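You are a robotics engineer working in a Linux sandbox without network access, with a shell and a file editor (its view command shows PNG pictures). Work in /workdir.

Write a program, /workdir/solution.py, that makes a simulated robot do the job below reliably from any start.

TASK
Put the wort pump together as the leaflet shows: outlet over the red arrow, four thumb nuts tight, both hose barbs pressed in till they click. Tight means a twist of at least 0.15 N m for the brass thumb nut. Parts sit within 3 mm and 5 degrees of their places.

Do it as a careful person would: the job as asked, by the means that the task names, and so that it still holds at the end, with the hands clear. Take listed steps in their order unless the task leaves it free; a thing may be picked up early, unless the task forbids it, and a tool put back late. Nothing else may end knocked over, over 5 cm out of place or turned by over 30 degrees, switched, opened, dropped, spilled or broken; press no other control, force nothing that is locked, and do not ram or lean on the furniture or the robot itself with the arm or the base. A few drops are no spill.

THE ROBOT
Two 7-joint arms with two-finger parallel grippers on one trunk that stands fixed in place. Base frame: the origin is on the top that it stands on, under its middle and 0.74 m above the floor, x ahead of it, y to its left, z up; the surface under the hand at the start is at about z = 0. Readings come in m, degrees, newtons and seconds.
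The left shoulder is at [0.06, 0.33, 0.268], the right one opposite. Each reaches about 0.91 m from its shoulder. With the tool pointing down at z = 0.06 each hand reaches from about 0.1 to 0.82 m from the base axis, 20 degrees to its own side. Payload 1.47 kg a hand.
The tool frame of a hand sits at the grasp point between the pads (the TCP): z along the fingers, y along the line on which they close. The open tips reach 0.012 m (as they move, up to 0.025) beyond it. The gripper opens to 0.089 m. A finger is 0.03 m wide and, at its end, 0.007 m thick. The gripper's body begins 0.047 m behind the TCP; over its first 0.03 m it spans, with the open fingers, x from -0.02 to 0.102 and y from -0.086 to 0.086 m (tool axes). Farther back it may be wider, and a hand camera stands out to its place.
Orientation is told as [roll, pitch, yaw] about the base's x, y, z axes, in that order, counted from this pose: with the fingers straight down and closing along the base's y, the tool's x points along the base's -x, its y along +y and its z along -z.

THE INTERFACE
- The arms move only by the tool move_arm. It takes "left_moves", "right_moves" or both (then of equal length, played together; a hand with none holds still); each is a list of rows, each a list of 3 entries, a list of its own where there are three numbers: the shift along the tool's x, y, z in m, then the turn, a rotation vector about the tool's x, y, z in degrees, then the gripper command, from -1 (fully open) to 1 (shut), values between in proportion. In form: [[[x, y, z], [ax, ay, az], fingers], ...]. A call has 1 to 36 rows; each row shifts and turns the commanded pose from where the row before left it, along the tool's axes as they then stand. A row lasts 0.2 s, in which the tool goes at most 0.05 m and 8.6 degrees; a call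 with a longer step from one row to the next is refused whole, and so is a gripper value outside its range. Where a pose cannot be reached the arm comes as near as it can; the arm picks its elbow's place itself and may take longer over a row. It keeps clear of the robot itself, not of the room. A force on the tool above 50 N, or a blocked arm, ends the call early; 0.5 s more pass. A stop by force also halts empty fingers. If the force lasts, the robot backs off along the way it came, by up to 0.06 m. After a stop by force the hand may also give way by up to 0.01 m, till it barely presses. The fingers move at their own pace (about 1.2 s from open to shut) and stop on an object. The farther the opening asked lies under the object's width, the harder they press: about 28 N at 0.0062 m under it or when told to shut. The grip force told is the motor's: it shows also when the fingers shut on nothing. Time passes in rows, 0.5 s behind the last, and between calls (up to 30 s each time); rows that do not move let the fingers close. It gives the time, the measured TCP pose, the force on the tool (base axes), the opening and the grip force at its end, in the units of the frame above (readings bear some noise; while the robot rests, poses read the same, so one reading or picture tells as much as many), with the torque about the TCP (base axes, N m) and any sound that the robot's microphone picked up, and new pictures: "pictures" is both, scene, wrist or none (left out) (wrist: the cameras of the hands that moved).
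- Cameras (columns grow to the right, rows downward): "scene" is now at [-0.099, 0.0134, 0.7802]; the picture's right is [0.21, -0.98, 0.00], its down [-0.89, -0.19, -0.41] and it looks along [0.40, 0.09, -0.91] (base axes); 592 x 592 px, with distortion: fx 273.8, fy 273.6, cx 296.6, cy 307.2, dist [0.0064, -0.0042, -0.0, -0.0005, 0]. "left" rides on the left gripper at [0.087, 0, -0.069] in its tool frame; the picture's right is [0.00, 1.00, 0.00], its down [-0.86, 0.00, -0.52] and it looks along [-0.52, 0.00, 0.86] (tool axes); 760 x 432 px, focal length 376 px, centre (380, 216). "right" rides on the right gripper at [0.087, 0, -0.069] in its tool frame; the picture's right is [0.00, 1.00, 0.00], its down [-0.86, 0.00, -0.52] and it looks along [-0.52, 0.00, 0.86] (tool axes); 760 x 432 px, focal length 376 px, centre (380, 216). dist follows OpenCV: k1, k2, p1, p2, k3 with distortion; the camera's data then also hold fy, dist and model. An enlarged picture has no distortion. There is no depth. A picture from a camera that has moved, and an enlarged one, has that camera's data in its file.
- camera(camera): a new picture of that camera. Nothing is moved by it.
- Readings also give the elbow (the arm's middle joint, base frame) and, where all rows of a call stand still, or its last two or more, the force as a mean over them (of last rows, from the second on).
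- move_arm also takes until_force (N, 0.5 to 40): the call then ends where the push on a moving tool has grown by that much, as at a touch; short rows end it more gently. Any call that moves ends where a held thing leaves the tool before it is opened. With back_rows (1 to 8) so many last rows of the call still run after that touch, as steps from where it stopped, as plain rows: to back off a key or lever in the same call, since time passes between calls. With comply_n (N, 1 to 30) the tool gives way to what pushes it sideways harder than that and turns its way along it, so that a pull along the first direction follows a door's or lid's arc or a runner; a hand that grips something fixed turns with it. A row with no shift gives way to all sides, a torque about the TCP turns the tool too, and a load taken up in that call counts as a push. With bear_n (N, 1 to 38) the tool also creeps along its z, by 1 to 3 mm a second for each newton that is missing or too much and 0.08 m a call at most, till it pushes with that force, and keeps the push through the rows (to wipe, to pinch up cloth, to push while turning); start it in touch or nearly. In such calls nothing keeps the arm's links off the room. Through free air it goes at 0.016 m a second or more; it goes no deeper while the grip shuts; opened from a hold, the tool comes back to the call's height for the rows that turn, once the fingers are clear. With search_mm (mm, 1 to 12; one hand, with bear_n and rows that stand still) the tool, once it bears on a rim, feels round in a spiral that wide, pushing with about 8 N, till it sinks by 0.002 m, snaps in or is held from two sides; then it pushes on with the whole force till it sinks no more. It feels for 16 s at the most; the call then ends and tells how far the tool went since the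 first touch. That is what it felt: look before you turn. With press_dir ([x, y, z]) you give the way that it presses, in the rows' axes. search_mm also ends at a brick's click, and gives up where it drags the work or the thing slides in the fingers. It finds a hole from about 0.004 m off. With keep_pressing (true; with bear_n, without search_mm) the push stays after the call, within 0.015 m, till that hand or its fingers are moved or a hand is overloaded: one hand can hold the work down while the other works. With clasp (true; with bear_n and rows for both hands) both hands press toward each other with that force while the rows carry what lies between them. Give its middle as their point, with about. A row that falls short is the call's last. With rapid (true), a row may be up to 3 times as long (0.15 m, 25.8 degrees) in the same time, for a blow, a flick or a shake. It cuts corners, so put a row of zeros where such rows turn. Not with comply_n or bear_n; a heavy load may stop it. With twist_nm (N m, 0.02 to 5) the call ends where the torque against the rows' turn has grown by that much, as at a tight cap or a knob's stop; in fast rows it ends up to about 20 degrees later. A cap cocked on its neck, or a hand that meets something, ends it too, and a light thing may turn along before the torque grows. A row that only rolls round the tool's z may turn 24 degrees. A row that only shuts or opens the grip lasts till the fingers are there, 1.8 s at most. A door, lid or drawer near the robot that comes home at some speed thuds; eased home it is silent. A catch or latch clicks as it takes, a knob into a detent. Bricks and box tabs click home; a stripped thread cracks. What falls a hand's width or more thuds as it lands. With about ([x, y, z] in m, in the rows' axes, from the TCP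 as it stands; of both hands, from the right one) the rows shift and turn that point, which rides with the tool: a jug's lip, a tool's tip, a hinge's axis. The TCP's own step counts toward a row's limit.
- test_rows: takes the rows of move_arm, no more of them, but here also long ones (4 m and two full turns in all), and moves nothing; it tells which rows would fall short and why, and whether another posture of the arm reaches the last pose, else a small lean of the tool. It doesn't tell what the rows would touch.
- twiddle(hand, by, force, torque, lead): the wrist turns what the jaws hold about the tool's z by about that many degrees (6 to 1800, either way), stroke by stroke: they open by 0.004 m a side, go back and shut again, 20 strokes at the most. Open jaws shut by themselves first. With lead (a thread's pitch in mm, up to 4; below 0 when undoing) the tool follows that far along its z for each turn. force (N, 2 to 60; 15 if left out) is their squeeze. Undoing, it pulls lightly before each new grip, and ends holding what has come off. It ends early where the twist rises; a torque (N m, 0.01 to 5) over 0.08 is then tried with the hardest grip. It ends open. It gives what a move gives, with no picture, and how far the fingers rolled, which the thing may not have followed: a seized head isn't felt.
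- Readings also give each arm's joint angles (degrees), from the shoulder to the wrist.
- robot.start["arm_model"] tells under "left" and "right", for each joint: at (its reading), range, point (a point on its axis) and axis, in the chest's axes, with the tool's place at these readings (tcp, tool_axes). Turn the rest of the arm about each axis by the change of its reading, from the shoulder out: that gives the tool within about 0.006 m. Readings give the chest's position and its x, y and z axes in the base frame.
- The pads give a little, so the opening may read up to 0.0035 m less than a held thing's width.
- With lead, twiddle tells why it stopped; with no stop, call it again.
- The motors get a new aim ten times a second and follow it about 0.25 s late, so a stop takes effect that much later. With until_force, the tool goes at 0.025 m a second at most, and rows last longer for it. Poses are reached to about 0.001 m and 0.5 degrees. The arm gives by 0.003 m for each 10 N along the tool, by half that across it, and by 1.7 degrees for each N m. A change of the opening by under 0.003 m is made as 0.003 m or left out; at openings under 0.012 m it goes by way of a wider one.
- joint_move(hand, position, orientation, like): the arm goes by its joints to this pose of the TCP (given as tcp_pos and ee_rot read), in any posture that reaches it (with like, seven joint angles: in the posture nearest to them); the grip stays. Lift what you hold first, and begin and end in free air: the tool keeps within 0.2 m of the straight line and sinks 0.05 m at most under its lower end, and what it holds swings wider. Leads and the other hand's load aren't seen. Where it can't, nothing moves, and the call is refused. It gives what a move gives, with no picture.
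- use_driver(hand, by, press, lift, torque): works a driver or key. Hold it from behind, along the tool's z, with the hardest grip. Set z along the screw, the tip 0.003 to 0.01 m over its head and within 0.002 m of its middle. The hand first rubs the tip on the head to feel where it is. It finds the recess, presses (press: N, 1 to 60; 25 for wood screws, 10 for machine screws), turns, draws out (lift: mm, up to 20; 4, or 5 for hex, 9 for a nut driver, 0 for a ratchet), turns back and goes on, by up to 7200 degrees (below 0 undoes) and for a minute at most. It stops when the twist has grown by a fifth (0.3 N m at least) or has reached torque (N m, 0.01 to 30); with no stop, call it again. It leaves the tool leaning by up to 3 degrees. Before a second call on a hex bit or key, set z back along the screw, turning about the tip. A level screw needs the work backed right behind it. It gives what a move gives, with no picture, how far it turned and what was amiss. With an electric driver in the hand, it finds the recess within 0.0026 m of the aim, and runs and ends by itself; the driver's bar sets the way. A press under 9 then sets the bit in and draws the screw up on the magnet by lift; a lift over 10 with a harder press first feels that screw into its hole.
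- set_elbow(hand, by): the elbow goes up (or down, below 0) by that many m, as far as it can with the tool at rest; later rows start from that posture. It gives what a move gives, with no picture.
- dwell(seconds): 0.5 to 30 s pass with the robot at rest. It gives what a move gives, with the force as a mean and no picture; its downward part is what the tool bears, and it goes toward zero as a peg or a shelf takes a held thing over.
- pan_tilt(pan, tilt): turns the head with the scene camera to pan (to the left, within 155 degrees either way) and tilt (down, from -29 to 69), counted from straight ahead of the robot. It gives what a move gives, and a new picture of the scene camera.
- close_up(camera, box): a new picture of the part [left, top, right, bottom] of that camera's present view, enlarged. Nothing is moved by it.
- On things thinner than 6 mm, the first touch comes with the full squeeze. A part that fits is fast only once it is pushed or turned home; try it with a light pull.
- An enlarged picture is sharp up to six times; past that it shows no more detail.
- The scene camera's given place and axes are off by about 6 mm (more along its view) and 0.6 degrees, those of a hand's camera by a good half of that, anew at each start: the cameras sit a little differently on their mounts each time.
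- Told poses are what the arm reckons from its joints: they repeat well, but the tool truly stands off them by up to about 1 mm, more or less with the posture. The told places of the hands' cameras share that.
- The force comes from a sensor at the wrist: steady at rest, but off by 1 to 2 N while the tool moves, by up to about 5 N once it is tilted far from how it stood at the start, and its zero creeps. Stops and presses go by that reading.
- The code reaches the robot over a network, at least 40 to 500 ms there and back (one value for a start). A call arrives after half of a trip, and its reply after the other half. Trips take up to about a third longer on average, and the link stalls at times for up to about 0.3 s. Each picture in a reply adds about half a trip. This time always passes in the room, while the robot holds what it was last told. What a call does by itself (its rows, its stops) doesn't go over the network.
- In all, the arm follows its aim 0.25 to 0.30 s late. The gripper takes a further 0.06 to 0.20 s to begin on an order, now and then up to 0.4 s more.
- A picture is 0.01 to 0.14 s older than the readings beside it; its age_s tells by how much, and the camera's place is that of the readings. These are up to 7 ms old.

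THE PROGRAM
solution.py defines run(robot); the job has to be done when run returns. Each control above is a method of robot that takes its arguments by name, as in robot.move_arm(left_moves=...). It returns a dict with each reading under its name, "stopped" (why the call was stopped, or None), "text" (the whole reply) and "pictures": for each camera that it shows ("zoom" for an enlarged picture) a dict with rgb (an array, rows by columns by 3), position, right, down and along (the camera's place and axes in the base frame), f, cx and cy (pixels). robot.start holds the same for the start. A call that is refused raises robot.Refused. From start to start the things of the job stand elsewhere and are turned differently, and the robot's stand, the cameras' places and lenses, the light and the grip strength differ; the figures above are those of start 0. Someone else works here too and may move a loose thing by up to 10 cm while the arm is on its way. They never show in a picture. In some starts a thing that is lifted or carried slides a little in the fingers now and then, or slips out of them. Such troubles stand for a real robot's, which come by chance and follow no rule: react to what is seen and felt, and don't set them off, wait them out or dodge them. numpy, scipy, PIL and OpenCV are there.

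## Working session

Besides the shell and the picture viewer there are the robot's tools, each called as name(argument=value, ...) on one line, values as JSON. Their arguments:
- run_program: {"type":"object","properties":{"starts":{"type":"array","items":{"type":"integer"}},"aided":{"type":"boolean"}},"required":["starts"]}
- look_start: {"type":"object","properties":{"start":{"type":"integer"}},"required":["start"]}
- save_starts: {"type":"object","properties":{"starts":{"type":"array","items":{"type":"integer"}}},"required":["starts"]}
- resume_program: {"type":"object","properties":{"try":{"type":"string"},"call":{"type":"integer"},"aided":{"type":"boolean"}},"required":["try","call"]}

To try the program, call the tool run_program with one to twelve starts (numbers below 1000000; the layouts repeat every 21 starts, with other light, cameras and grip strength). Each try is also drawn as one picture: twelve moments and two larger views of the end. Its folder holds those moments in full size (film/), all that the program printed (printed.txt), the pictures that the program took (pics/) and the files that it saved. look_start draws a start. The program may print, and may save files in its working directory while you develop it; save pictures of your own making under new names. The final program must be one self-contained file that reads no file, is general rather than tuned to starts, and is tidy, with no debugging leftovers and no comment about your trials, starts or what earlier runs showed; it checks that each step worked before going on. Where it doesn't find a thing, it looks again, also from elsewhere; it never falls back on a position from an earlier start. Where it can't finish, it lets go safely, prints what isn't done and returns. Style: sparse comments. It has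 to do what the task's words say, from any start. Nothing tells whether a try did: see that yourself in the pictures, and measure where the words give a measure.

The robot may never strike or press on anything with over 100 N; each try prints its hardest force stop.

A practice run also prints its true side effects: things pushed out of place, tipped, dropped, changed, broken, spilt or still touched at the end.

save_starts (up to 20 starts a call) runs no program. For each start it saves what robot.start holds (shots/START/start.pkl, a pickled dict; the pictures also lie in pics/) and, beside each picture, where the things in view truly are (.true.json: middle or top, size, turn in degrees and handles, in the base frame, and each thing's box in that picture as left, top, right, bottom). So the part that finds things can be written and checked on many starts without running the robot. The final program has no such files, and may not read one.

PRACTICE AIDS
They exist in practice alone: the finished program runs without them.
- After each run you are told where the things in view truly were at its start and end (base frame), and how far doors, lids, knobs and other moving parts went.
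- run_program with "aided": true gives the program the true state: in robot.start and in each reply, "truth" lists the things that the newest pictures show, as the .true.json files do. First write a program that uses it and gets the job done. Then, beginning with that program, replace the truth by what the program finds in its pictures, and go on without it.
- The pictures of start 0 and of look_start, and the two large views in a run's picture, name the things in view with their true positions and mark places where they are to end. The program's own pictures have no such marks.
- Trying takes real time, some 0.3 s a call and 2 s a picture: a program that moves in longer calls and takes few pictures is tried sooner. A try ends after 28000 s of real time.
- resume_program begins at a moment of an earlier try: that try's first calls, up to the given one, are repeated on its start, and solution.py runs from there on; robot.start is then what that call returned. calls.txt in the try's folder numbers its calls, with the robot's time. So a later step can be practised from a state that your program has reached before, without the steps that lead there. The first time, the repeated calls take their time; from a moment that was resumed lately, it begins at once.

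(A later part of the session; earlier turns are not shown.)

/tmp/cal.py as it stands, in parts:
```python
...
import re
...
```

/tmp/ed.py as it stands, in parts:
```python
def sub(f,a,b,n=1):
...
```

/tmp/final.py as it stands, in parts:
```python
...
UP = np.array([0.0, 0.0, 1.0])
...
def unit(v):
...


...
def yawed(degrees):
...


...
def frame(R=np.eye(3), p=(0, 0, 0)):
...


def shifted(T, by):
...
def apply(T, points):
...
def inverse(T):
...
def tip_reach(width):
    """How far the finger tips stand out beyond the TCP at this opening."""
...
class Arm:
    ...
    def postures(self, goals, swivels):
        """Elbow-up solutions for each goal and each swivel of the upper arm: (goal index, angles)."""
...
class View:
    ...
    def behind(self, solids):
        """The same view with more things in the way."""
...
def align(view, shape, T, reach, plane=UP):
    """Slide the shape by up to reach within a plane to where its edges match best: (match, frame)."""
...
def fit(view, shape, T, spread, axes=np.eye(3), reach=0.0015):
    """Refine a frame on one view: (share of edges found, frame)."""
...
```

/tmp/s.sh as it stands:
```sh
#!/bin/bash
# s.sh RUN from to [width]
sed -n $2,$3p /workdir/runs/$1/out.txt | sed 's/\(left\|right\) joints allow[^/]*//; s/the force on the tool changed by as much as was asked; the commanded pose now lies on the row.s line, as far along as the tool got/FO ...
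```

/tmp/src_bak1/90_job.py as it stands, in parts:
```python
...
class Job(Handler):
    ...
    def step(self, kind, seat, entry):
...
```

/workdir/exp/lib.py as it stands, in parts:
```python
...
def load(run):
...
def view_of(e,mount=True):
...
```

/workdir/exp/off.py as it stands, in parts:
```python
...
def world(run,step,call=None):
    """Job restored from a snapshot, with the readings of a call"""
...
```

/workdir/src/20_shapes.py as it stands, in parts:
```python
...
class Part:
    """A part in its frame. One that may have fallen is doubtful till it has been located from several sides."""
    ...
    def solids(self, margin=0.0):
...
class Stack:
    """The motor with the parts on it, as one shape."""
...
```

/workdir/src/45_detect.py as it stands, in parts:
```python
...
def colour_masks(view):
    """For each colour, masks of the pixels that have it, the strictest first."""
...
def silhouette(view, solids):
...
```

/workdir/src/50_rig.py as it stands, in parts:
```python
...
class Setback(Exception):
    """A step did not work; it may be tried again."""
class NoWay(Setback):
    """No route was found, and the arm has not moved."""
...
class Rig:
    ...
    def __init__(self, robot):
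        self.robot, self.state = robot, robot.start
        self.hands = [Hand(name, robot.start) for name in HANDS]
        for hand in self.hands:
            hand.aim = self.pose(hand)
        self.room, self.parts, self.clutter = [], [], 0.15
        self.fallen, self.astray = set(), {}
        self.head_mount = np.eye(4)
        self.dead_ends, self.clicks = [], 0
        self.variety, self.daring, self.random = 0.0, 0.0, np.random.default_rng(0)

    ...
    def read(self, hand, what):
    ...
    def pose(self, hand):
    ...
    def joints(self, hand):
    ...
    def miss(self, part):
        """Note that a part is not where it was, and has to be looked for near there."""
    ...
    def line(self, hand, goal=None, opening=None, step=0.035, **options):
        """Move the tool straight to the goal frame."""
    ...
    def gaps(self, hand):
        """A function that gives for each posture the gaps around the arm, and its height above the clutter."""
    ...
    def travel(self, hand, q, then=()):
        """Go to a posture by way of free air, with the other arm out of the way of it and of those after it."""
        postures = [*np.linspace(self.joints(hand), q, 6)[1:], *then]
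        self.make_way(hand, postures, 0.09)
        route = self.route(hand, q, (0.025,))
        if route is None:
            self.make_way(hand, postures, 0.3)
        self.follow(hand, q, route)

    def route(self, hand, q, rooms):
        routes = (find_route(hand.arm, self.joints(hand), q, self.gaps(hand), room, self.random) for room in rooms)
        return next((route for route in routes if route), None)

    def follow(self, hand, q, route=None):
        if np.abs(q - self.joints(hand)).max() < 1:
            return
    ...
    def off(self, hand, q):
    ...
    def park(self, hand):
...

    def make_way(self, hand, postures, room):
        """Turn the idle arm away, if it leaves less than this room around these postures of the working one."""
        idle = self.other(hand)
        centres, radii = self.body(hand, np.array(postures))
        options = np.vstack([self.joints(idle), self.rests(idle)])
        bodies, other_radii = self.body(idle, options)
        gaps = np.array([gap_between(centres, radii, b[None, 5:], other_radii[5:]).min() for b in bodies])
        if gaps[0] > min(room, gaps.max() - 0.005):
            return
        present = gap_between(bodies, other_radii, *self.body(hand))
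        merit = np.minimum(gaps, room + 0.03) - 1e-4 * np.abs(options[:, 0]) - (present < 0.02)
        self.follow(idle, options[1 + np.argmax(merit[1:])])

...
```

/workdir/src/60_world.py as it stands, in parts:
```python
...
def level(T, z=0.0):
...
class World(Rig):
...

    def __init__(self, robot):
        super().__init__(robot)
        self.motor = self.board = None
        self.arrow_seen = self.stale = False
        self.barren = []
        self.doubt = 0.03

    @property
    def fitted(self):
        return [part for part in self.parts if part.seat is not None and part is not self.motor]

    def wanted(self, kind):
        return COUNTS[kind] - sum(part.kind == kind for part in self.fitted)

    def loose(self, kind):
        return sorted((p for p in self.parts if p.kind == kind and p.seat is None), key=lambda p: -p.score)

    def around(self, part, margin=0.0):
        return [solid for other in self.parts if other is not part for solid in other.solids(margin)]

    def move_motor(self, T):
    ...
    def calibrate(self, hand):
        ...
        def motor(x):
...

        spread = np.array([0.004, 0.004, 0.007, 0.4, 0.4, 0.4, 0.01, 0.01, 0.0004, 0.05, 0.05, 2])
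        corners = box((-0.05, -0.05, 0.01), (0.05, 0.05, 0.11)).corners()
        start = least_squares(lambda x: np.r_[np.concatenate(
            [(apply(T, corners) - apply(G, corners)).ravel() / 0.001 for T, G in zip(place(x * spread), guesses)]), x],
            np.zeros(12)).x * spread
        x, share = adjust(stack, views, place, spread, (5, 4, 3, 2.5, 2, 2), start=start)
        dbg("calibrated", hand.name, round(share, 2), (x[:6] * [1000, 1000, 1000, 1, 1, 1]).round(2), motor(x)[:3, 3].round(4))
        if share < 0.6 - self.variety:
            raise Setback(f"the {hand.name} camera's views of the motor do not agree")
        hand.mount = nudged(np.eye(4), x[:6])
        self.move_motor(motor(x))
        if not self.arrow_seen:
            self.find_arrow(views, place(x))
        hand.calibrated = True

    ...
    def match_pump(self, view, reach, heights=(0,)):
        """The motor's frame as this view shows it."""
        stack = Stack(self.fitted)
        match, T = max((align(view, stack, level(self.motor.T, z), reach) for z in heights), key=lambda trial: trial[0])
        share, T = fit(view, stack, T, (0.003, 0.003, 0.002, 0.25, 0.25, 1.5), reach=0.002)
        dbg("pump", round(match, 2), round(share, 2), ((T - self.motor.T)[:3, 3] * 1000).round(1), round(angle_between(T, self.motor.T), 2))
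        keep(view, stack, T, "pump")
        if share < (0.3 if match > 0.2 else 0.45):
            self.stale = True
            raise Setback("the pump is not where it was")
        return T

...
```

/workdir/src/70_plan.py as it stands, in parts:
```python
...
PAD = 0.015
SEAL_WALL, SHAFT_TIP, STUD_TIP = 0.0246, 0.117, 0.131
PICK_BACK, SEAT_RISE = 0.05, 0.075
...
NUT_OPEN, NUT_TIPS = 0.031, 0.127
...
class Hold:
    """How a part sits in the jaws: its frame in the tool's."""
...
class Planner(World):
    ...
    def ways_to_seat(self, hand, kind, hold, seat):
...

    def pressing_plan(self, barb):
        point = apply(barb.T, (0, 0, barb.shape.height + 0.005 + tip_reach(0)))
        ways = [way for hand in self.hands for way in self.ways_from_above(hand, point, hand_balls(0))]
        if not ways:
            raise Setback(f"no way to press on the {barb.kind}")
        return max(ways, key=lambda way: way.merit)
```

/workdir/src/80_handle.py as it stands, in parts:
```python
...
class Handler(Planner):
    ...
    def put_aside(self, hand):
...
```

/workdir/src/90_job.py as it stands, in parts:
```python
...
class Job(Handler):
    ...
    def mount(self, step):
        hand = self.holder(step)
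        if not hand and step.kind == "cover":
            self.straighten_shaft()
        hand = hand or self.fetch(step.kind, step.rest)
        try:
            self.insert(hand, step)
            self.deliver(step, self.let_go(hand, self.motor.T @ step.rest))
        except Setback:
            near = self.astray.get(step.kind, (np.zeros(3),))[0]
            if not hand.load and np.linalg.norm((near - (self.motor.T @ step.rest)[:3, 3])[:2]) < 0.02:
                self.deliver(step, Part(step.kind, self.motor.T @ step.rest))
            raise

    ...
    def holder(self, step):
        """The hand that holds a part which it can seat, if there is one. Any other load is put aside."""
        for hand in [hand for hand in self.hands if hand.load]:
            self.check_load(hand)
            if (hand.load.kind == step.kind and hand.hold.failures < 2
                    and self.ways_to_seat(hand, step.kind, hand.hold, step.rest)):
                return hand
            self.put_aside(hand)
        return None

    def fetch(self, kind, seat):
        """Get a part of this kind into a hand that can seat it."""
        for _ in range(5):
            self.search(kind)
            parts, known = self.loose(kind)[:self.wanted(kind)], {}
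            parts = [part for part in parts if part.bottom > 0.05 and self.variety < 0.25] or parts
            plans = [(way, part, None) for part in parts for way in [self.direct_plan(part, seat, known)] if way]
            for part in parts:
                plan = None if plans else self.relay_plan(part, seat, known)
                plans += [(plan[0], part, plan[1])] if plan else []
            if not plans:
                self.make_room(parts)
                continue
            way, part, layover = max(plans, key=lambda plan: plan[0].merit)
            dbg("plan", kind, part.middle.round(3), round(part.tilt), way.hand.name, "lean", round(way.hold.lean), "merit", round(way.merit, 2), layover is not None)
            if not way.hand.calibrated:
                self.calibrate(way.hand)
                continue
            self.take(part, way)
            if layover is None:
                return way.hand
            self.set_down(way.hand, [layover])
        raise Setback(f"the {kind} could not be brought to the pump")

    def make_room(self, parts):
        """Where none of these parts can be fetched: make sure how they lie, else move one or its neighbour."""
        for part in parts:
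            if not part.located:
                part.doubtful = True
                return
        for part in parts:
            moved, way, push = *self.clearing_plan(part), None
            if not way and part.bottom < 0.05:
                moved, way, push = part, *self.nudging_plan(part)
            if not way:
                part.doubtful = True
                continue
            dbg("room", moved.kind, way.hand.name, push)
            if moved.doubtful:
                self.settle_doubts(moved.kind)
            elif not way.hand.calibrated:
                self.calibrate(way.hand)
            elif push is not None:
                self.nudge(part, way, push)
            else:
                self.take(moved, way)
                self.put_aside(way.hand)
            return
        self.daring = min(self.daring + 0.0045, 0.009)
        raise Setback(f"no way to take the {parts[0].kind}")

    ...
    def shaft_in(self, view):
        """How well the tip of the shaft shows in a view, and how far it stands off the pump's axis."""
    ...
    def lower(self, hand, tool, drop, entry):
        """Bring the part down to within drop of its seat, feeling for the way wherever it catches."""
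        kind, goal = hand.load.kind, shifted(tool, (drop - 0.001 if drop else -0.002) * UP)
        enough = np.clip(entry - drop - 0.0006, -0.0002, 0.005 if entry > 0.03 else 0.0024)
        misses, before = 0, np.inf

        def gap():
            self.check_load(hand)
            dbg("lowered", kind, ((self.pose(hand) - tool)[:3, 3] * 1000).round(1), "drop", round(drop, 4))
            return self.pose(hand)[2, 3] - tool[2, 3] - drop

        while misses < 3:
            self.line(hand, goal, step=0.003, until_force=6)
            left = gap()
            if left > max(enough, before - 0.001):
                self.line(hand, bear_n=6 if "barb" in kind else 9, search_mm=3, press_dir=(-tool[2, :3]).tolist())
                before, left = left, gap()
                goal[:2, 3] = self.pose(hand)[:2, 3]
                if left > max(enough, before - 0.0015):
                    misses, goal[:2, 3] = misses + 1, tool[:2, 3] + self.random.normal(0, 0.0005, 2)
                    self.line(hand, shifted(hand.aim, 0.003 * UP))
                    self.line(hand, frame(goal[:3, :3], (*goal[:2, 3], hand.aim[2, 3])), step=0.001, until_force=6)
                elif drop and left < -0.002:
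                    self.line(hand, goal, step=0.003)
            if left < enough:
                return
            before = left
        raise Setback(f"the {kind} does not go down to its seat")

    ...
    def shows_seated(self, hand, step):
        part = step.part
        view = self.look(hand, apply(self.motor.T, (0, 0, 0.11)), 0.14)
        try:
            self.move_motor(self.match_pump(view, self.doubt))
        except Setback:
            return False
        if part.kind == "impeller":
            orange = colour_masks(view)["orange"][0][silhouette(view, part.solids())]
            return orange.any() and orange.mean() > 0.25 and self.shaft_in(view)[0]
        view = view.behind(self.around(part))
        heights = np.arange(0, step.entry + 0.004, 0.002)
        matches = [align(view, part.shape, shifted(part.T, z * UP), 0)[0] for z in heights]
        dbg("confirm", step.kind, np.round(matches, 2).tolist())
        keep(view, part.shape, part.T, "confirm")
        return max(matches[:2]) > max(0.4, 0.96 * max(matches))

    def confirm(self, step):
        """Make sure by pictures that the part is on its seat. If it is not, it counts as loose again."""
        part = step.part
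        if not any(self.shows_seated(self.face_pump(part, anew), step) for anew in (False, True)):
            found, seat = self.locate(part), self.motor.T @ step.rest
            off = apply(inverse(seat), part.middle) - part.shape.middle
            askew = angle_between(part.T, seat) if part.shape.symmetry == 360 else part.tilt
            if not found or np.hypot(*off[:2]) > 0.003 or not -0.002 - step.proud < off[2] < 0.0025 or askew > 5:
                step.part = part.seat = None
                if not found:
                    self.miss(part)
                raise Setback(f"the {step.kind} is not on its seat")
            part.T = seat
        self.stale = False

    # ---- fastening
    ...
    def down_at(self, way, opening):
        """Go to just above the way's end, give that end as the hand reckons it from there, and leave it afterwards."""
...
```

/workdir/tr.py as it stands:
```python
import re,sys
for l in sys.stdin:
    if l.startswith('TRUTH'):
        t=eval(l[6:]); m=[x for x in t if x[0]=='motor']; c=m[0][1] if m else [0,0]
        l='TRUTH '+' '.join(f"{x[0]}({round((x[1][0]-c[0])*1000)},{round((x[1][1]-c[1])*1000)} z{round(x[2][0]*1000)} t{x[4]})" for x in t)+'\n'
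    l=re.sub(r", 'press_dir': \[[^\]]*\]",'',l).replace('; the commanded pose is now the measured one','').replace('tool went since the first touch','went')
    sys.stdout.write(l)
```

```bash
cd /workdir && cat > /tmp/t5.py <<'EOF'
exec(open('/tmp/cal.py').read())
stack=Stack([])
def mp(view,T0,heights,n):
    trials=sorted((align(view,stack,level(T0,z),0.04) for z in heights),key=lambda t:-t[0])
    fits=[fit(view,stack,T,(0.003,0.003,0.002,0.25,0.25,1.5),reach=0.002) for _,T in trials[:n]]
    return [(round(m,2),round(s,2),round(T[2,3]*1000,1)) for (m,_),(s,T) in zip(trials,fits)]
run='033_start139'; L=load(run)['log']
T0=frame(yawed(0),(0.3476-0.0165,0.031+0.005,0))
k=0
for i,e in enumerate(L[:80]):
    fits=[f for f in e.get('fits',[]) if f['tag']=='pump']
    if not fits: continue
    pe=[x for x in L[:i+1] if x.get('pics') and x['control']=='close_up'][-4:]
    T0=frame(level(fits[0]['T'])[:3,:3],T0[:3,3])
    for x in pe:
        v=view_of(x,False); t=time.time()
        print(i,mp(v,T0,np.linspace(-0.021,0.021,15),6),round(time.time()-t,1))
EOF
python /tmp/t5.py
```

```text
12 [(0.56, 0.42, np.float64(-8.5)), (0.56, 0.4, np.float64(-10.7)), (0.55, 0.35, np.float64(-12.0)), (0.54, 0.55, np.float64(-3.5)), (0.5, 0.24, np.float64(-16.1)), (0.49, 0.83, np.float64(-0.3))] 0.2
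12 [(0.52, 0.86, np.float64(-1.3)), (0.5, 0.68, np.float64(-3.0)), (0.5, 0.84, np.float64(-1.1)), (0.47, 0.55, np.float64(-5.3)), (0.46, 0.85, np.float64(-0.9)), (0.41, 0.44, np.float64(-11.9))] 0.1
12 [(0.48, 0.79, np.float64(0.6)), (0.48, 0.35, np.float64(6.7)), (0.47, 0.82, np.float64(0.4)), (0.47, 0.33, np.float64(7.8)), (0.43, 0.82, np.float64(-0.4)), (0.43, 0.83, np.float64(0.3))] 0.2
12 [(0.54, 0.87, np.float64(0.0)), (0.5, 0.81, np.float64(0.3)), (0.48, 0.39, np.float64(7.4)), (0.48, 0.35, np.float64(-0.8)), (0.46, 0.32, np.float64(9.1)), (0.45, 0.59, np.float64(-3.6))] 0.2
25 [(0.54, 0.54, np.float64(-2.3)), (0.53, 0.4, np.float64(-10.0)), (0.53, 0.42, np.float64(-9.1)), (0.51, 0.35, np.float64(-13.1)), (0.49, 0.31, np.float64(-16.0)), (0.48, 0.83, np.float64(-0.1))] 0.2
25 [(0.52, 0.8, np.float64(1.1)), (0.51, 0.41, np.float64(-0.1)), (0.49, 0.39, np.float64(6.1)), (0.48, 0.85, np.float64(0.1)), (0.47, 0.37, np.float64(8.3)), (0.46, 0.52, np.float64(-5.7))] 0.2
25 [(0.4, 0.27, np.float64(9.9)), (0.4, 0.36, np.float64(9.2)), (0.4, 0.84, np.float64(0.4)), (0.4, 0.44, np.float64(5.7)), (0.4, 0.24, np.float64(12.6)), (0.39, 0.85, np.float64(0.3))] 0.1
25 [(0.52, 0.47, np.float64(-4.2)), (0.51, 0.44, np.float64(-7.9)), (0.5, 0.76, np.float64(-0.7)), (0.47, 0.77, np.float64(0.5)), (0.47, 0.77, np.float64(-0.5)), (0.47, 0.46, np.float64(-9.3))] 0.2
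38 [(0.55, 0.4, np.float64(-5.5)), (0.53, 0.51, np.float64(-3.7)), (0.53, 0.4, np.float64(-10.0)), (0.5, 0.36, np.float64(-13.3)), (0.49, 0.83, np.float64(-0.0)), (0.48, 0.23, np.float64(-18.3))] 0.2
38 [(0.5, 0.76, np.float64(1.1)), (0.49, 0.85, np.float64(0.2)), (0.49, 0.5, np.float64(4.4)), (0.48, 0.84, np.float64(0.1)), (0.47, 0.5, np.float64(-5.4)), (0.47, 0.41, np.float64(7.0))] 0.2
38 [(0.41, 0.21, np.float64(13.3)), (0.41, 0.39, np.float64(7.8)), (0.41, 0.28, np.float64(9.1)), (0.39, 0.84, np.float64(0.6)), (0.39, 0.84, np.float64(0.5)), (0.39, 0.84, np.float64(0.2))] 0.2
38 [(0.53, 0.68, np.float64(-1.5)), (0.5, 0.41, np.float64(-7.1)), (0.49, 0.77, np.float64(0.5)), (0.49, 0.75, np.float64(-0.7)), (0.48, 0.37, np.float64(-0.6)), (0.47, 0.32, np.float64(-10.1))] 0.2
51 [(0.54, 0.87, np.float64(3.2)), (0.52, 0.87, np.float64(3.3)), (0.52, 0.86, np.float64(3.1)), (0.5, 0.64, np.float64(-0.9)), (0.47, 0.86, np.float64(3.4)), (0.46, 0.54, np.float64(-1.8))] 0.1
51 [(0.48, 0.84, np.float64(1.0)), (0.48, 0.43, np.float64(6.7)), (0.47, 0.39, np.float64(7.9)), (0.47, 0.84, np.float64(0.9)), (0.43, 0.52, np.float64(-3.9)), (0.43, 0.34, np.float64(9.0))] 0.2
51 [(0.32, 0.25, np.float64(16.6)), (0.32, 0.29, np.float64(16.8)), (0.32, 0.27, np.float64(11.8)), (0.31, 0.23, np.float64(19.4)), (0.31, 0.3, np.float64(7.6)), (0.3, 0.36, np.float64(2.5))] 0.1
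51 [(0.5, 0.86, np.float64(0.4)), (0.5, 0.86, np.float64(0.3)), (0.49, 0.86, np.float64(0.5)), (0.47, 0.6, np.float64(-3.1)), (0.47, 0.77, np.float64(1.5)), (0.45, 0.52, np.float64(-6.6))] 0.2
63 [(0.6, 0.33, np.float64(-8.9)), (0.54, 0.33, np.float64(-10.9)), (0.53, 0.48, np.float64(-3.3)), (0.51, 0.25, np.float64(-14.6)), (0.5, 0.26, np.float64(-18.1)), (0.48, 0.8, np.float64(-0.0))] 0.1
63 [(0.51, 0.78, np.float64(-0.2)), (0.5, 0.41, np.float64(-0.8)), (0.48, 0.75, np.float64(1.0)), (0.47, 0.47, np.float64(-7.8)), (0.46, 0.75, np.float64(1.1)), (0.46, 0.39, np.float64(7.8))] 0.1
63 [(0.41, 0.85, np.float64(0.4)), (0.41, 0.34, np.float64(10.0)), (0.4, 0.29, np.float64(10.8)), (0.4, 0.47, np.float64(5.5)), (0.4, 0.85, np.float64(0.3)), (0.4, 0.47, np.float64(4.1))] 0.1
63 [(0.52, 0.55, np.float64(-2.7)), (0.5, 0.75, np.float64(-0.7)), (0.49, 0.79, np.float64(-0.2)), (0.49, 0.4, np.float64(-8.0)), (0.47, 0.75, np.float64(0.5)), (0.44, 0.33, np.float64(6.0))] 0.2
```

```bash
cd /workdir && cat /tmp/ed.py && python - <<'EOF'
exec(open('/tmp/ed.py').read())
sub('60_world.py','''        match, T = max((align(view, stack, level(self.motor.T, z), reach) for z in heights), key=lambda trial: trial[0])
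        share, T = fit(view, stack, T, (0.003, 0.003, 0.002, 0.25, 0.25, 1.5), reach=0.002)
''','''        trials = [(match, *fit(view, stack, T, (0.003, 0.003, 0.002, 0.25, 0.25, 1.5), reach=0.002))
                  for match, T in (align(view, stack, level(self.motor.T, z), reach) for z in heights)]
        match, share, T = max(trials, key=lambda trial: trial[1])
''')
sub('60_world.py','if share < 0.6 - self.variety:','if share < 0.52 - self.variety:')
EOF
grep -n "=== step [2-6]" runs/033_start114/out.txt runs/033_start139/out.txt; ls runs/033_start114/ov | sed -n 1,80p | tr '\n' ' '
```

```text
def sub(f,a,b,n=1):
    f='/workdir/src/'+f; s=open(f).read(); assert s.count(a)>=1,(f,a); assert n==0 or s.count(a)==n,(f,a,s.count(a)); open(f,'w').write(s.replace(a,b))
runs/033_start114/out.txt:115:=== step 2 washer real 365
runs/033_start114/out.txt:149:=== step 3 impeller real 456
runs/033_start139/out.txt:167:=== step 2 washer real 542
runs/033_start139/out.txt:203:=== step 3 impeller real 631
runs/033_start139/out.txt:251:=== step 4 washer real 760
runs/033_start139/out.txt:284:=== step 5 seal real 836
runs/033_start139/out.txt:314:=== step 6 sleeve real 913
013_pump.jpg 016_board.jpg 032_measure.jpg 042_load.jpg 043_pump.jpg 049_confirm.jpg 049_pump.jpg 058_pump.jpg 062_measure.jpg 074_load.jpg 075_pump.jpg 081_confirm.jpg 081_pump.jpg 085_measure.jpg 097_load.jpg 098_pump.jpg 099_shaft.jpg 105_confirm.jpg 105_pump.jpg 109_measure.jpg 118_load.jpg 119_pump.jpg 120_shaft.jpg 126_pump.jpg 128_pump.jpg 135_locate0.jpg 135_locate1.jpg 135_locate2.jpg 143_locate0.jpg 143_locate1.jpg 143_locate2.jpg 158_locate0.jpg 158_locate1.jpg 158_locate2.jpg 166_locate0.jpg 166_locate1.jpg 166_locate2.jpg 172_locate0.jpg 172_locate1.jpg 172_locate2.jpg 178_locate0.jpg 178_locate1.jpg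 178_locate2.jpg 186_locate0.jpg 186_locate1.jpg 186_locate2.jpg 196_locate0.jpg 196_locate1.jpg 196_locate2.jpg 202_locate0.jpg 202_locate1.jpg 202_locate2.jpg 
```

```bash
cd /workdir && cat > /tmp/t6.py <<'EOF'
exec(open('/workdir/exp/off.py').read())
import re
rows=[]
for f in sorted(glob.glob('/workdir/runs/03[13]*/out.txt')):
    run=f.split('/')[-2]
    if not glob.glob(f'/workdir/runs/{run}/log.pkl') or not glob.glob(f'/workdir/runs/{run}/state_03*'): continue
    L=load(run)['log']
    c=lambda s:int(glob.glob(f'/workdir/runs/{run}/state_{s:02d}_*')[0].split('call')[1][:-4]) if glob.glob(f'/workdir/runs/{run}/state_{s:02d}_*') else None
    out=[]
    for n in (c(3),c(4) or 126, 128 if not c(4) else None):
        if n is None: continue
        e=L[n-1]; fits=[x for x in e.get('fits',[]) if x['tag']=='pump']
        if not fits or not e.get('pics'): out.append(None); continue
        v=view_of(e); part=Part('impeller',fits[0]['T']@frame(p=(0,0,0.083)))
        sil=silhouette(v,part.solids()); m=colour_masks(v)['orange']
        out.append([round(float(x[sil].mean()),2) for x in m])
    print(run[-3:],out)
EOF
python /tmp/t6.py
```

```text
126 [None, None]
127 [None, None, None]
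128 [None, None, None]
129 [None, None]
130 [None, None]
131 [None, None, None]
132 [None, None]
133 [None, None]
135 [None, None]
136 [None, None]
137 [None, None]
106 [[0.0, 0.0], [0.38, 0.68]]
114 [[0.0, 0.01], [0.17, 0.33], [0.25, 0.57]]
118 [[0.0, 0.0], [0.7, 0.78]]
120 [[0.0, 0.0], [0.76, 0.8]]
138 [[0.0, 0.0], [0.66, 0.71]]
139 [[0.0, 0.0], [0.56, 0.79]]
140 [[0.0, 0.0], [0.74, 0.78]]
141 [[0.0, 0.0], [0.75, 0.78]]
142 [[0.0, 0.0], [0.57, 0.62]]
143 [[0.0, 0.0], [0.33, 0.7]]
144 [[0.0, 0.0], [0.68, 0.72]]
145 [[0.0, 0.0], [0.64, 0.76]]
```

```bash
cd /workdir && for r in runs/03[013]_start*; do a=$(grep -n "=== step 5" $r/out.txt | cut -d: -f1); b=$(grep -n "=== step 6" $r/out.txt | cut -d: -f1); [ -z "$b" ] && continue; echo "${r: -3} $(sed -n $a,${b}p $r/out.txt | grep "^lowered\|^confirm\|search_mm" | sed 's/.*search_mm.*/SEARCH/; s/lowered seal//; s/confirm seal/C/' | tr '\n' ' ' | tr -s ' ') $(sed -n $a,${b}p $r/out.txt | grep TRUTH | grep -o "('seal[^)]*)" | sed 's/.*\], \[/[/')"; done | cut -c1-230
```

```text
105  [-0.1 -0.4 4.8] drop 0.0054 C [0.98, 0.98, 0.92, 0.7, 0.6]  [0.106, 0.112], -88.0, 0)
106  [-0.2 0.7 4.9] drop 0.0053 C [0.95, 0.95, 0.82, 0.63, 0.58]  [0.106, 0.112], -121.0, 0)
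113  [1.1 0.5 4.3] drop 0.0055 C [0.96, 0.94, 0.76, 0.67, 0.56]  [0.106, 0.112], -124.0, 0)
114  [-0.2 0.5 4.5] drop 0.0048 C [0.91, 0.88, 0.88, 0.78, 0.61]  [0.105, 0.118], -91.0, 5)
115  [0.4 0.4 7.3] drop 0.0049 [0.1 0.3 7.5] drop 0.0049 SEARCH C [0.97, 0.97, 0.84, 0.72, 0.65]  [0.106, 0.112], -126.0, 0)
117  [ 0.5 -0.7 3.8] drop 0.0046 C [0.96, 0.96, 0.82, 0.65, 0.55]  [0.106, 0.112], -126.0, 0)
118  [ 0.4 -0.2 5.5] drop 0.0056 [ 0.3 -0.1 5.4] drop 0.0056 C [0.96, 0.96, 0.8, 0.67, 0.61]  [0.106, 0.112], -112.0, 0)
120  [0.7 0.1 5.1] drop 0.005 C [0.85, 0.89, 0.85, 0.78, 0.75]  [0.105, 0.118], -21.0, 5)
121  [ 0. -0.3 3.7] drop 0.0048 C [0.98, 0.98, 0.95, 0.8, 0.71]  [0.106, 0.112], -74.0, 0)
123  [-0.1 -0. 4.6] drop 0.005 C [0.96, 0.97, 0.82, 0.67, 0.65]  [0.106, 0.112], -67.0, 0)
106  [-0.1 0.5 5.3] drop 0.0051 C [0.96, 0.96, 0.8, 0.63, 0.59]  [0.106, 0.112], -121.0, 0)
118  [1.2 0.1 5.8] drop 0.0053 [ 1.2 -0. 5.7] drop 0.0053 SEARCH [-5.7 -1.3 4.2] drop 0.0053 C [0.7, 0.64, 0.64, 0.57, 0.58]  [0.104, 0.12], -113.0, 7)
120  [-0.7 -0.3 3.4] drop 0.0049 C [0.97, 0.96, 0.81, 0.68, 0.62]  [0.106, 0.112], -72.0, 0)
138  [-0.1 -0.4 4. ] drop 0.0048 C [0.96, 0.95, 0.76, 0.67, 0.6]  [0.106, 0.112], -125.0, 0)
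139  [0.2 0. 4.4] drop 0.0048 C [0.97, 0.97, 0.8, 0.68, 0.67]  [0.106, 0.112], -128.0, 0)
140  [ 0.1 -0.4 4.8] drop 0.0056 C [0.98, 0.98, 0.93, 0.75, 0.7]  [0.106, 0.112], -32.0, 0)
141  [0. 0.2 4.2] drop 0.0048 C [0.98, 0.98, 0.8, 0.68, 0.64]  [0.106, 0.112], -81.0, 0)
142  [-0.4 0.2 5. ] drop 0.0055 C [0.9, 0.87, 0.9, 0.81, 0.6]  [0.105, 0.117], -73.0, 5)
143  [-0.3 -0.3 3.7] drop 0.0049 C [0.95, 0.96, 0.89, 0.67, 0.65]  [0.106, 0.112], -95.0, 0)
144  [ 0.6 -0.4 4.4] drop 0.0048 C [0.88, 0.86, 0.88, 0.81, 0.61]  [0.105, 0.118], -70.0, 6)
145  [-0.6 -1. 4.2] drop 0.0052 C [0.95, 0.97, 0.92, 0.71, 0.63]  [0.106, 0.112], -124.0, 0)
```

```bash
cd /workdir && python - <<'EOF'
exec(open('/tmp/ed.py').read())
sub('90_job.py','''        enough = np.clip(entry - drop - 0.0006, -0.0002, 0.005 if entry > 0.03 else 0.0024)
''','''        enough = np.clip(entry - drop - 0.0006, -0.0002, 0.005 if entry > 0.03 else 0.0024) + 0.003 * (kind == "seal")
''')
sub('90_job.py','''            orange = colour_masks(view)["orange"][0][silhouette(view, part.solids())]
            return orange.any() and orange.mean() > 0.25 and self.shaft_in(view)[0]
''','''            orange = colour_masks(view)["orange"][1][silhouette(view, part.solids())]
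            return orange.any() and orange.mean() > 0.15 and self.shaft_in(view)[0]
''')
sub('90_job.py','''        return max(matches[:2]) > max(0.4, 0.96 * max(matches))
''','''        return max(matches[:2]) > max(0.93 if part.kind == "seal" else 0.4, 0.96 * max(matches))
''')
sub('90_job.py','''            if not found or np.hypot(*off[:2]) > 0.003 or not -0.002 - step.proud < off[2] < 0.0025 or askew > 5:
                step.part = part.seat = None
                if not found:
                    self.miss(part)
                raise Setback(f"the {step.kind} is not on its seat")
            part.T = seat
        self.stale = False
''','''            slack = 2.2 if part.kind in ("impeller", "seal") else 1
            if (not found or np.hypot(*off[:2]) > 0.003 or askew > 5 * slack
                    or not -0.002 - step.proud < off[2] < 0.0025 * slack):
                step.part = part.seat = None
                if not found:
                    self.miss(part)
                raise Setback(f"the {step.kind} is not on its seat")
            normal, part.T = part.T[:3, 2], seat
            if part.kind == "seal" and askew > 2.5 + 20 * self.variety:
                self.tamp(part, -unit(normal * (1, 1, 0)))
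                raise Setback("the seal had caught on the housing's lip")
        self.stale = False

    def tamp(self, seal, outward):
        """Press down the side of the seal that stands high."""
        way = self.pressing_plan(seal, SEAL_RIM * outward)
        with self.down_at(way, 0) as tool:
            self.line(way.hand, shifted(tool, 0.006 * UP - 0.002 * outward))
            self.line(way.hand, shifted(tool, -0.006 * UP + 0.002 * outward), step=0.001, until_force=7)
        self.line(way.hand, opening=NUT_OPEN)
''')
sub('70_plan.py','''    def pressing_plan(self, barb):
        point = apply(barb.T, (0, 0, barb.shape.height + 0.005 + tip_reach(0)))
''','''    def pressing_plan(self, part, aside=0):
        point = apply(part.T, (0, 0, part.shape.height + 0.005 + tip_reach(0))) + aside
''')
sub('70_plan.py','no way to press on the {barb.kind}','no way to press on the {part.kind}')
sub('70_plan.py','SEAL_WALL, SHAFT_TIP, STUD_TIP = 0.0246, 0.117, 0.131','SEAL_WALL, SEAL_RIM, SHAFT_TIP, STUD_TIP = 0.0246, 0.027, 0.117, 0.131')
sub('60_world.py','''        stack = Stack(self.fitted)
        trials =''','''        stack = Stack(self.fitted)
        view = view.behind(solid for part in self.perched for solid in part.solids())
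        trials =''')
sub('60_world.py','''    def wanted(self, kind):''','''    @property
    def perched(self):
        """The loose parts that lie on the pump."""
        return [part for part in self.parts if part.seat is None and part.bottom > 0.05]

    def wanted(self, kind):''')
sub('90_job.py','''        if not hand and step.kind == "cover":''','''        if not hand and step.kind == "cover" and not self.perched:''')
sub('90_job.py','''            parts = [part for part in parts if part.bottom > 0.05 and self.variety < 0.25] or parts''','''            parts = [part for part in parts if part in self.perched and self.variety < 0.25] or parts''')
sub('90_job.py','''            if not way and part.bottom < 0.05:''','''            if not way and part not in self.perched:''')
EOF
ls runs/033_start14[24]/state_0[56]* runs/033_start118/state_05*; grep -n "=== step 1[34]\|SETBACK\|^located\|^plan\|^room" runs/033_start145/out.txt | tail -22
```

```text
runs/033_start118/state_05_call158.pkl
runs/033_start142/state_05_call143.pkl
runs/033_start142/state_06_call164.pkl
runs/033_start144/state_05_call157.pkl
runs/033_start144/state_06_call177.pkl
260:plan sleeve [0.507 0.137 0.009] 0 right lean 0 merit 1.43 False
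265:SETBACK the sleeve is no longer there 
266:plan sleeve [0.42  0.25  0.009] 0 right lean 0 merit 1.52 False
300:plan sleeve [0.309 0.303 0.009] 0 right lean 0 merit 1.49 False
329:plan sleeve [0.513 0.188 0.009] 0 left lean 0 merit 1.44 False
361:plan sleeve [0.513 0.355 0.009] 0 left lean 12 merit 1.35 False
411:plan cover [0.656 0.315 0.014] 0 left lean 0 merit 1.52 False
449:plan nut [0.385 0.006 0.008] 0 right lean 0 merit 1.59 False
530:plan nut [0.114 0.01  0.008] 0 right lean 12 merit 1.46 False
622:=== step 13 nut real 2728
623:plan nut [0.184 0.263 0.008] 0 right lean 12 merit 1.41 False
710:=== step 14 nut real 3305
711:plan nut [-0.013 -0.172  0.008] 0 left lean 0 merit 1.27 False
726:SETBACK no free way for the right arm 
727:SETBACK no free way for the right arm 
728:SETBACK no free way for the right arm 
729:SETBACK no free way for the right arm 
730:SETBACK no free way for the right arm 
731:SETBACK no free way for the right arm 
732:SETBACK no free way for the right arm 
733:SETBACK no free way for the right arm 
734:SETBACK no free way for the right arm 
```

```bash
cd /workdir && /tmp/s.sh 033_start145 705 730 200; cat src/30_space.py | sed -n 95,172p
```

```text
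stroke 2205 True [ 0.  -1.2  0.4] 0.25
   493 move_ l [0.2962, 0.1354, 0.1536] [0.1, 0.0, 132.2] F [0.3, -0.4, 0.4] w 0.0317 0.1  
   494 move_ l [0.2955, 0.1355, 0.1936] [0.1, 0.0, 132.2] F [0.4, -0.6, 0.3] w 0.0317 0.0  
   495 move_ l [0.2959, 0.1361, 0.2236] [0.1, 0.0, 132.2] F [0.5, -0.3, -0.1] w 0.0317 0.1  
TRUTH motor(0,0 z0 t0) housing(12,8 z66 t0) washer(0,-1 z106 t0) impeller(-1,-1 z83 t0) washer(0,0 z78 t0) seal(1,-1 z106 t0) cover(1,0 z112 t0) sleeve(-9,-47 z94 t0) sleeve(10,47 z94 t0) sleeve(48,-1
=== step 14 nut real 3305
plan nut [-0.013 -0.172  0.008] 0 left lean 0 merit 1.27 False
   496 joint r [0.2028, -0.1879, 0.4554] [-0.1, 0.1, 161.4] F [-0.3, 0.2, 0.2] w 0.0275 0.0  
   497 joint r [0.0595, -0.1288, 0.4551] [-0.1, 0.1, -153.4] F [0.1, -0.3, 0.2] w 0.0275 0.0  
   498 joint l [0.2833, -0.0179, 0.0998] [-1.6, -25.4, 35.4] F [0.8, -0.1, 0.5] w 0.0317 0.1  
   499 joint l [-0.0114, -0.172, 0.0987] [0.1, -0.2, 15.0] F [0.1, -0.5, 0.4] w 0.0317 0.0  
   501 move_ l [-0.0126, -0.1723, 0.0988] [0.1, -0.2, 15.0] F [0.2, -0.4, 0.5] w 0.0317 0.0  
measure nut 0.59 [-0.0115 -0.1724  0.    ] 0.0
   503 move_ l [-0.0121, -0.1718, 0.0784] [0.2, -0.2, 15.0] F [0.4, -0.5, 0.3] w 0.0317 0.1  
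   504 move_ l [-0.0111, -0.1725, 0.0483] [0.2, -0.2, 15.0] F [0.2, -0.5, 0.4] w 0.0317 0.2 {uf7} 
   505 move_ l [-0.0117, -0.1726, 0.0306] [0.1, -0.2, 15.0] F [0.2, -0.4, 0.5] w 0.0317 0.1 {uf7} 
   506 move_ l [-0.0119, -0.1724, 0.0303] [0.1, -0.2, 15.0] F [0.2, -0.3, 0.6] w 0.0227 27.4  
   507 move_ l [-0.0118, -0.172, 0.0487] [0.1, -0.2, 15.0] F [0.3, -0.5, 0.0] w 0.0227 28.2 {uf14} 
   508 move_ l [-0.0119, -0.1725, 0.0988] [0.1, -0.2, 15.1] F [0.3, -0.4, -0.2] w 0.0227 27.4  
SETBACK no free way for the right arm 
SETBACK no free way for the right arm 
SETBACK no free way for the right arm 
SETBACK no free way for the right arm 
SETBACK no free way for the right arm 
        berths[balls[:, 0] > 0.05, 1:4] = CAMERA_BERTH
        hand_gaps.append(gap_between(hand, balls[:, 3], centres, sizes + berths))
    return np.transpose(link_gaps), np.transpose(hand_gaps)


def scattered_postures(arm, ends, rng):
    """Postures above the two ends, and folded ones between them."""
    tools = arm.forward(ends)[2]
    offsets = np.c_[rng.normal(0, 0.06, (60, 2)), rng.uniform(0.01, 0.22, 60)]
    goals = np.array([shifted(tools[i % 2], d) for i, d in enumerate(offsets)])
    near, reached = arm.solve(goals, ends[np.arange(60) % 2])
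    free = ends[0] + rng.uniform(-0.2, 1.2, (260, 7)) * (ends[1] - ends[0])
    free[:, 0] += rng.normal(0, 25, 260)
    free[:, 1], free[:, 3] = rng.uniform(-60, 15, 260), rng.uniform(85, 150, 260)
    free[:, 4] *= 0.5
    free[:, 5] = 180 - free[:, 1] - free[:, 3]
    return np.clip(np.vstack([near[reached], free]), arm.low + 3, arm.high - 3)


def linking_postures(arm, ends, allowed, rng):
    """A chain of small moves between the two ends, found by growing a tree from each; empty if they do not meet."""
    trees, shares = [[[end]] for end in ends], np.linspace(0, 1, 13)[1:, None]
    for side in np.arange(50) % 2:
        mine, other = trees[side], trees[1 - side]
        tips = np.array([path[-1] for path in mine])
        met = [other[k] for k in rng.integers(len(other) // 2, len(other), 16)]
        sources = [np.argmin(np.linalg.norm(tips - path[-1], axis=1)) for path in met]
        sources += list(rng.integers(len(mine), size=32))
        strays = tips[sources[16:]] + rng.normal(0, 25, (32, 7)) * (rng.random((32, 7)) < 0.35)
        moves = np.vstack([[path[-1] for path in met], np.clip(strays, arm.low + 3, arm.high - 3)]) - tips[sources]
        lengths = np.maximum(np.abs(moves).max(1) / 36, 1)
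        q = tips[sources, None] + shares * (moves / lengths[:, None])[:, None]
        for k, steps in enumerate(np.cumprod(allowed(q.reshape(-1, 7)).reshape(-1, 12), 1).sum(1)):
            if k < 16 and steps == 12 and lengths[k] == 1:
                return np.array(mine[sources[k]] + met[k])
            if steps > 2:
                mine.append(mine[sources[k]] + [q[k, steps - 1 if steps == 12 else steps - 2]])
    return np.zeros((0, 7))


def find_route(arm, start, goal, gaps, wanted, rng):
    """Postures that lead from start to goal by straight joint moves with room to spare, or None."""
    ends = np.array([start, goal], float)
    end_gaps = gaps(ends)

    def allowed(q):
        away = np.abs(q[:, None] - ends).max(2, keepdims=True)
        return (gaps(q) >= np.minimum(wanted, (np.minimum(end_gaps, wanted) - 0.004 + 0.0007 * away).min(1))).all(1)

    def passable(a, b):
        return allowed(np.linspace(a, b, max(3, int(np.abs(b - a).max() / 3) + 2))).all()

    def by_way_of(stops):
        nodes, checked = np.vstack([ends, stops]), set()
        heights = arm.forward(nodes)[2][:, 2, 3]
        length = (np.linalg.norm((nodes[:, None] - nodes) * (1, 1, 0.6, 1, 0.5, 0.5, 0.3), axis=2)
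                  + 80 * np.abs(heights[:, None] + heights))
        for _ in range(400):
            total, before = dijkstra(length, indices=0, return_predecessors=True)
            if not np.isfinite(total[1]):
                break
            path = [1]
            while path[0]:
                path.insert(0, before[path[0]])
            for a, b in zip(path, path[1:]):
                if (a, b) not in checked and not passable(nodes[a], nodes[b]):
                    length[a, b] = length[b, a] = np.inf
                    break
                checked.add((a, b))
            else:
                return list(nodes[path[1:]])
        return None

    if passable(*ends):
        return [ends[1]]
    stops = scattered_postures(arm, ends, rng)
    return (by_way_of(stops[(gaps(stops) > np.minimum(wanted, end_gaps.min(0) + 0.01)).all(1)][:140])
            or by_way_of(linking_postures(arm, ends, allowed, rng)))
```

```bash
cd /workdir && python build.py e7 6 '[]' runs/033_start144/state_05_call157.pkl
```

```text
resume at call 157
```

resume_program(try="033_start144", call=157, aided=true)

```text
start 144: the program ran to its end; ended at 286 s after 42 calls; force stops 0; side effects: none; picture: runs/034_start144/film.png
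truly, at the start (base frame, m): pump motor middle [0.216, 0.134, 0.065], turned -66.0 degrees; pump housing middle [0.52, 0.148, 0.025], turned 32.0 degrees; ceramic shaft middle [0.147, -0.226, 0.028], turned -138.0 degrees; thrust washer middle [0.111, -0.185, 0.039], turned -138.0 degrees; impeller middle [0.335, 0.358, 0.012], turned 79.0 degrees; thrust washer middle [0.074, -0.144, 0.039], turned -138.0 degrees; housing seal middle [0.172, -0.089, 0.039], turned -138.0 degrees; pump cover middle [0.688, 0.194, 0.014], turned 17.0 degrees; stud sleeve middle [0.444, 0.019, 0.009], turned 20.0 degrees; stud sleeve middle [0.42, 0.35, 0.009], turned 162.0 degrees; stud sleeve middle [0.428, -0.012, 0.009], turned -144.0 degrees; stud sleeve middle [0.309, 0.027, 0.009], turned 37.0 degrees; brass thumb nut middle [0.373, 0.273, 0.008], turned 35.0 degrees; brass thumb nut middle [-0.06, -0.138, 0.008], turned 10.0 degrees; brass thumb nut middle [0.352, -0.107, 0.008], turned -151.0 degrees; brass thumb nut middle [0.196, -0.323, 0.008], turned 87.0 degrees
truly, at the end (base frame, m): pump motor middle [0.216, 0.134, 0.065], turned -66.0 degrees; pump housing middle [0.223, 0.121, 0.091], turned -66.0 degrees; ceramic shaft middle [0.217, 0.135, 0.093], turned -70.0 degrees; thrust washer middle [0.217, 0.134, 0.108], turned -155.0 degrees; impeller middle [0.217, 0.135, 0.094], turned 75.0 degrees; housing seal middle [0.217, 0.134, 0.109], turned -70.0 degrees; pump cover middle [0.688, 0.194, 0.014], turned 17.0 degrees; stud sleeve middle [0.444, 0.019, 0.009], turned 20.0 degrees; stud sleeve middle [0.42, 0.35, 0.009], turned 162.0 degrees; stud sleeve middle [0.428, -0.012, 0.009], turned -144.0 degrees; stud sleeve middle [0.309, 0.027, 0.009], turned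 37.0 degrees; brass thumb nut middle [0.373, 0.273, 0.008], turned 35.0 degrees; brass thumb nut middle [-0.06, -0.138, 0.008], turned 10.0 degrees; brass thumb nut middle [0.352, -0.107, 0.008], turned -151.0 degrees; brass thumb nut middle [0.196, -0.323, 0.008], turned 87.0 degrees; blue hose barb middle [0.409, -0.015, 0.011], turned 163.0 degrees
Trying again: the seal had caught on the housing's lip.
```

```bash
cd /workdir && /tmp/s.sh 034_start144 14 70 170 | tail -42
```

```text
   11 move_ l [0.2388, 0.0648, 0.2663] [0.3, 0.1, -171.7] F [0.3, -0.5, -0.2] w 0.008 28.2  
   12 move_ l [0.2211, 0.1099, 0.209] [0.3, 0.1, -171.8] F [0.3, 0.1, 0.1] w 0.008 27.8  
in hand seal 0.64 0.64 shift [-0.8  0.   0.9] [-0.3  0.1  0.3] turn [0. 0. 0.] [0.  0.9 0. ]
pump 0.66 0.74 [-0.3  0.4  0. ] 0.13
   15 move_ l [0.2214, 0.1092, 0.1449] [0.2, 0.1, -171.8] F [0.3, 0.1, 0.0] w 0.008 28.0 {uf7} 
   16 move_ l [0.2215, 0.1091, 0.1391] [0.2, 0.0, -171.8] F [0.3, 0.1, 0.0] w 0.008 27.7 {uf6} 
lowered seal [-0.2 -0.6  5.2] drop 0.0053
   17 move_ l [0.2214, 0.1092, 0.139] [0.2, 0.0, -171.9] F [0.4, 0.0, 0.0] w 0.0141 0.0  
   18 move_ l [0.2215, 0.1093, 0.1789] [0.3, 0.1, -171.9] F [0.3, 0.3, -0.1] w 0.0141 0.1  
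   19 move_ l [0.221, 0.1095, 0.2086] [0.2, 0.1, -171.9] F [0.3, 0.0, -0.2] w 0.0141 0.1  
pump 0.77 0.64 [-0.1  0.  -0.2] 0.21
confirm seal [0.89, 0.84, 0.89, 0.83, 0.64]
   21 joint l [0.2074, 0.1278, 0.1855] [0.0, 10.1, -149.9] F [0.2, -0.1, 0.1] w 0.0141 0.1  
pump 0.77 0.68 [-0.7 -0.1  0.5] 0.2
confirm seal [0.83, 0.86, 0.88, 0.84, 0.68]
   23 joint l [0.176, 0.1098, 0.2088] [-0.1, -14.9, 29.9] F [0.2, 0.0, 0.0] w 0.0141 0.0  
   25 joint l [0.2412, 0.0917, 0.2091] [0.0, -15.0, 120.1] F [0.4, 0.0, 0.0] w 0.0141 0.1  
   27 joint l [0.2098, 0.1293, 0.219] [0.0, 15.1, -150.0] F [0.3, -0.2, 0.2] w 0.0141 0.2  
located seal 1.23 0.65 [0.2176 0.1331 0.1102] 7 -5
   29 move_ r [0.2343, -0.2286, 0.4554] [0.0, -0.1, 99.9] F [0.4, -0.2, -0.2] w 0.0 22.8  
   30 joint l [0.2541, 0.2782, 0.4553] [0.0, 0.0, -95.3] F [0.3, -0.2, -0.3] w 0.0141 0.1  
   31 joint r [0.1898, 0.1359, 0.2173] [0.1, 0.4, 104.8] F [0.4, -0.3, -0.6] w 0.0 22.6  
pump 0.71 0.63 [ 0.2 -0.1  0.1] 0.88
   33 move_ r [0.1909, 0.1357, 0.1677] [0.1, 0.2, 104.8] F [0.4, -0.2, -0.1] w 0.0 22.6  
   34 move_ r [0.1938, 0.1354, 0.1492] [0.0, 0.1, 104.8] F [0.7, -0.4, 0.0] w 0.0 22.9  
   35 move_ r [0.1896, 0.1356, 0.1372] [0.0, 0.1, 104.8] F [0.5, -0.2, 0.1] w 0.0 23.0 {uf7} 
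   36 move_ r [0.1897, 0.1357, 0.1373] [0.0, 0.1, 104.8] F [0.4, -0.3, 0.1] w 0.0 22.2  
   37 move_ r [0.1897, 0.1361, 0.1772] [0.0, 0.1, 104.8] F [0.5, -0.1, 0.0] w 0.0 22.9  
   38 move_ r [0.1892, 0.1357, 0.2068] [0.0, 0.1, 104.8] F [0.6, -0.7, -0.3] w 0.0 23.0  
   39 move_ r [0.1892, 0.1362, 0.2075] [0.0, 0.1, 104.8] F [0.5, -0.3, 0.0] w 0.0307 0.0  
SETBACK the seal had caught on the housing's lip 
pump 0.73 0.7 [-0.  -0.3  0.6] 0.1
confirm seal [0.98, 0.98, 0.83, 0.69, 0.67]
TRUTH motor(0,0 z0 t0) housing(7,-13 z66 t0) shaft(1,1 z69 t0) washer(1,0 z106 t0) impeller(1,1 z83 t0) washer(1,1 z78 t0) seal(1,0 z106 t0)
   41 joint l [0.2619, 0.3302, 0.4552] [-0.1, 0.0, -81.3] F [0.3, -0.2, 0.0] w 0.0141 0.2  
   42 joint r [0.2606, -0.3304, 0.4561] [0.0, -0.1, 60.0] F [0.7, -0.3, -0.2] w 0.0307 0.0  
mounts [array([-0.05,  1.32,  0.94]), array([ 0.98,  0.44, -2.23])]
real 473 cpu 9
```

```bash
cd /workdir && cat > /tmp/t7.py <<'EOF'
exec(open('/workdir/exp/off.py').read())
g,L=world('033_start145',14,508); g.random=np.random.default_rng(0); g.variety=0
l,r=g.hands
l.aim=g.pose(l); r.aim=g.pose(r)
nut=min(g.loose('nut'),key=lambda p:np.linalg.norm(p.middle-(-0.0115,-0.172,0)))
g.parts.remove(nut); l.load=nut; l.opening=0; l.hold=Hold(inverse(shifted(l.aim,-0.068*UP))@nut.T,0.0224)
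print(g.joints(l),g.joints(r))
ways=g.ways_to_seat(l,'nut',l.hold,g.steps[14].rest); print(len(ways))
q=ways[0].postures[0]
def follow(hand,q,route=None):
    if np.abs(q-g.joints(hand)).max()<1: return
    route=route or g.route(hand,q,(0.025,0.015,0.008))
    print('follow',hand.name,q.round(),route and len(route))
    if route is None: raise NoWay('x')
    g.state=dict(g.state); g.state[hand.name+'_joint angles']=q
g.follow=follow
t=time.time()
try: g.travel(l,q,ways[0].postures[1:])
except NoWay as e: print('noway')
print(time.time()-t)
print('direct',g.route(l,q,(0.025,0.015,0.008)))
print(g.gaps(l)(g.joints(l)[None]).round(3), g.gaps(r)(g.joints(r)[None]).round(3))
EOF
python /tmp/t7.py
```

```text
[ 64.4  20.6  35.7 117.7 -16.6  46.7 -55. ] [ 85.3 -45.1   1.9 115.    1.6 109.9  60.8]
23
follow right [-120.  -45.    0.  115.    0.  110.   61.] None
noway
10.026410341262817
direct [array([ 56.6857512 ,  -1.70555501,  20.17518717, 138.8878709 ,
        -6.4893523 ,  42.81768411, -65.48288142]), array([ 51.03355923, -52.72307361,   0.        , 156.64293853,
        -0.17950733,  76.11364781, -65.0733975 ])]
[[0.021 0.008 0.275 0.062 0.056 0.006 0.317 0.031]] [[ 0.065  0.02   0.325  0.094  0.119 -0.006  0.157  0.249]]
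```

```bash
cd /workdir && python - <<'EOF'
exec(open('/tmp/ed.py').read())
sub('50_rig.py','''        self.make_way(hand, postures, 0.09)
        route = self.route(hand, q, (0.025,))
        if route is None:
            self.make_way(hand, postures, 0.3)
        self.follow(hand, q, route)
''','''        try:
            self.make_way(hand, postures, 0.09)
        except NoWay:
            self.park(hand)
            postures = [*np.linspace(self.joints(hand), q, 6)[1:], *then]
            self.make_way(hand, postures, 0.09)
        route = self.route(hand, q, (0.025,))
        if route is None:
            with suppress(NoWay):
                self.make_way(hand, postures, 0.3)
        self.follow(hand, q, route)
''')
sub('50_rig.py','''    def make_way(self, hand, postures, room):''','''    def park_both(self):
        try:
            for hand in self.hands:
                self.park(hand)
        except NoWay:
            for hand in self.hands[::-1]:
                self.park(hand)

    def make_way(self, hand, postures, room):''')
sub('60_world.py','''        for hand in self.hands:
            self.park(hand)
        pan''','''        self.park_both()
        pan''')
sub('90_job.py','''                self.put_aside(hand)
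            self.park(hand)
''','''                self.put_aside(hand)
        self.park_both()
''')
EOF
python /tmp/t7.py 2>&1 | head
```

```text
[ 64.4  20.6  35.7 117.7 -16.6  46.7 -55. ] [ 85.3 -45.1   1.9 115.    1.6 109.9  60.8]
23
follow right [-120.  -45.    0.  115.    0.  110.   61.] None
follow left [ -0. -45.   0. 115.   0. 110. -55.] 2
follow left [ 51. -53.   0. 157.  -0.  76. -65.] 1
14.967975378036499
direct [array([ 51.03355923, -52.72307361,   0.        , 156.64293853,
        -0.17950733,  76.11364781, -65.0733975 ])]
[[0.2   0.167 0.165 0.152 0.059 0.176 0.078 0.166]] [[0.065 0.258 0.325 0.094 0.119 0.153 0.157 0.249]]
```

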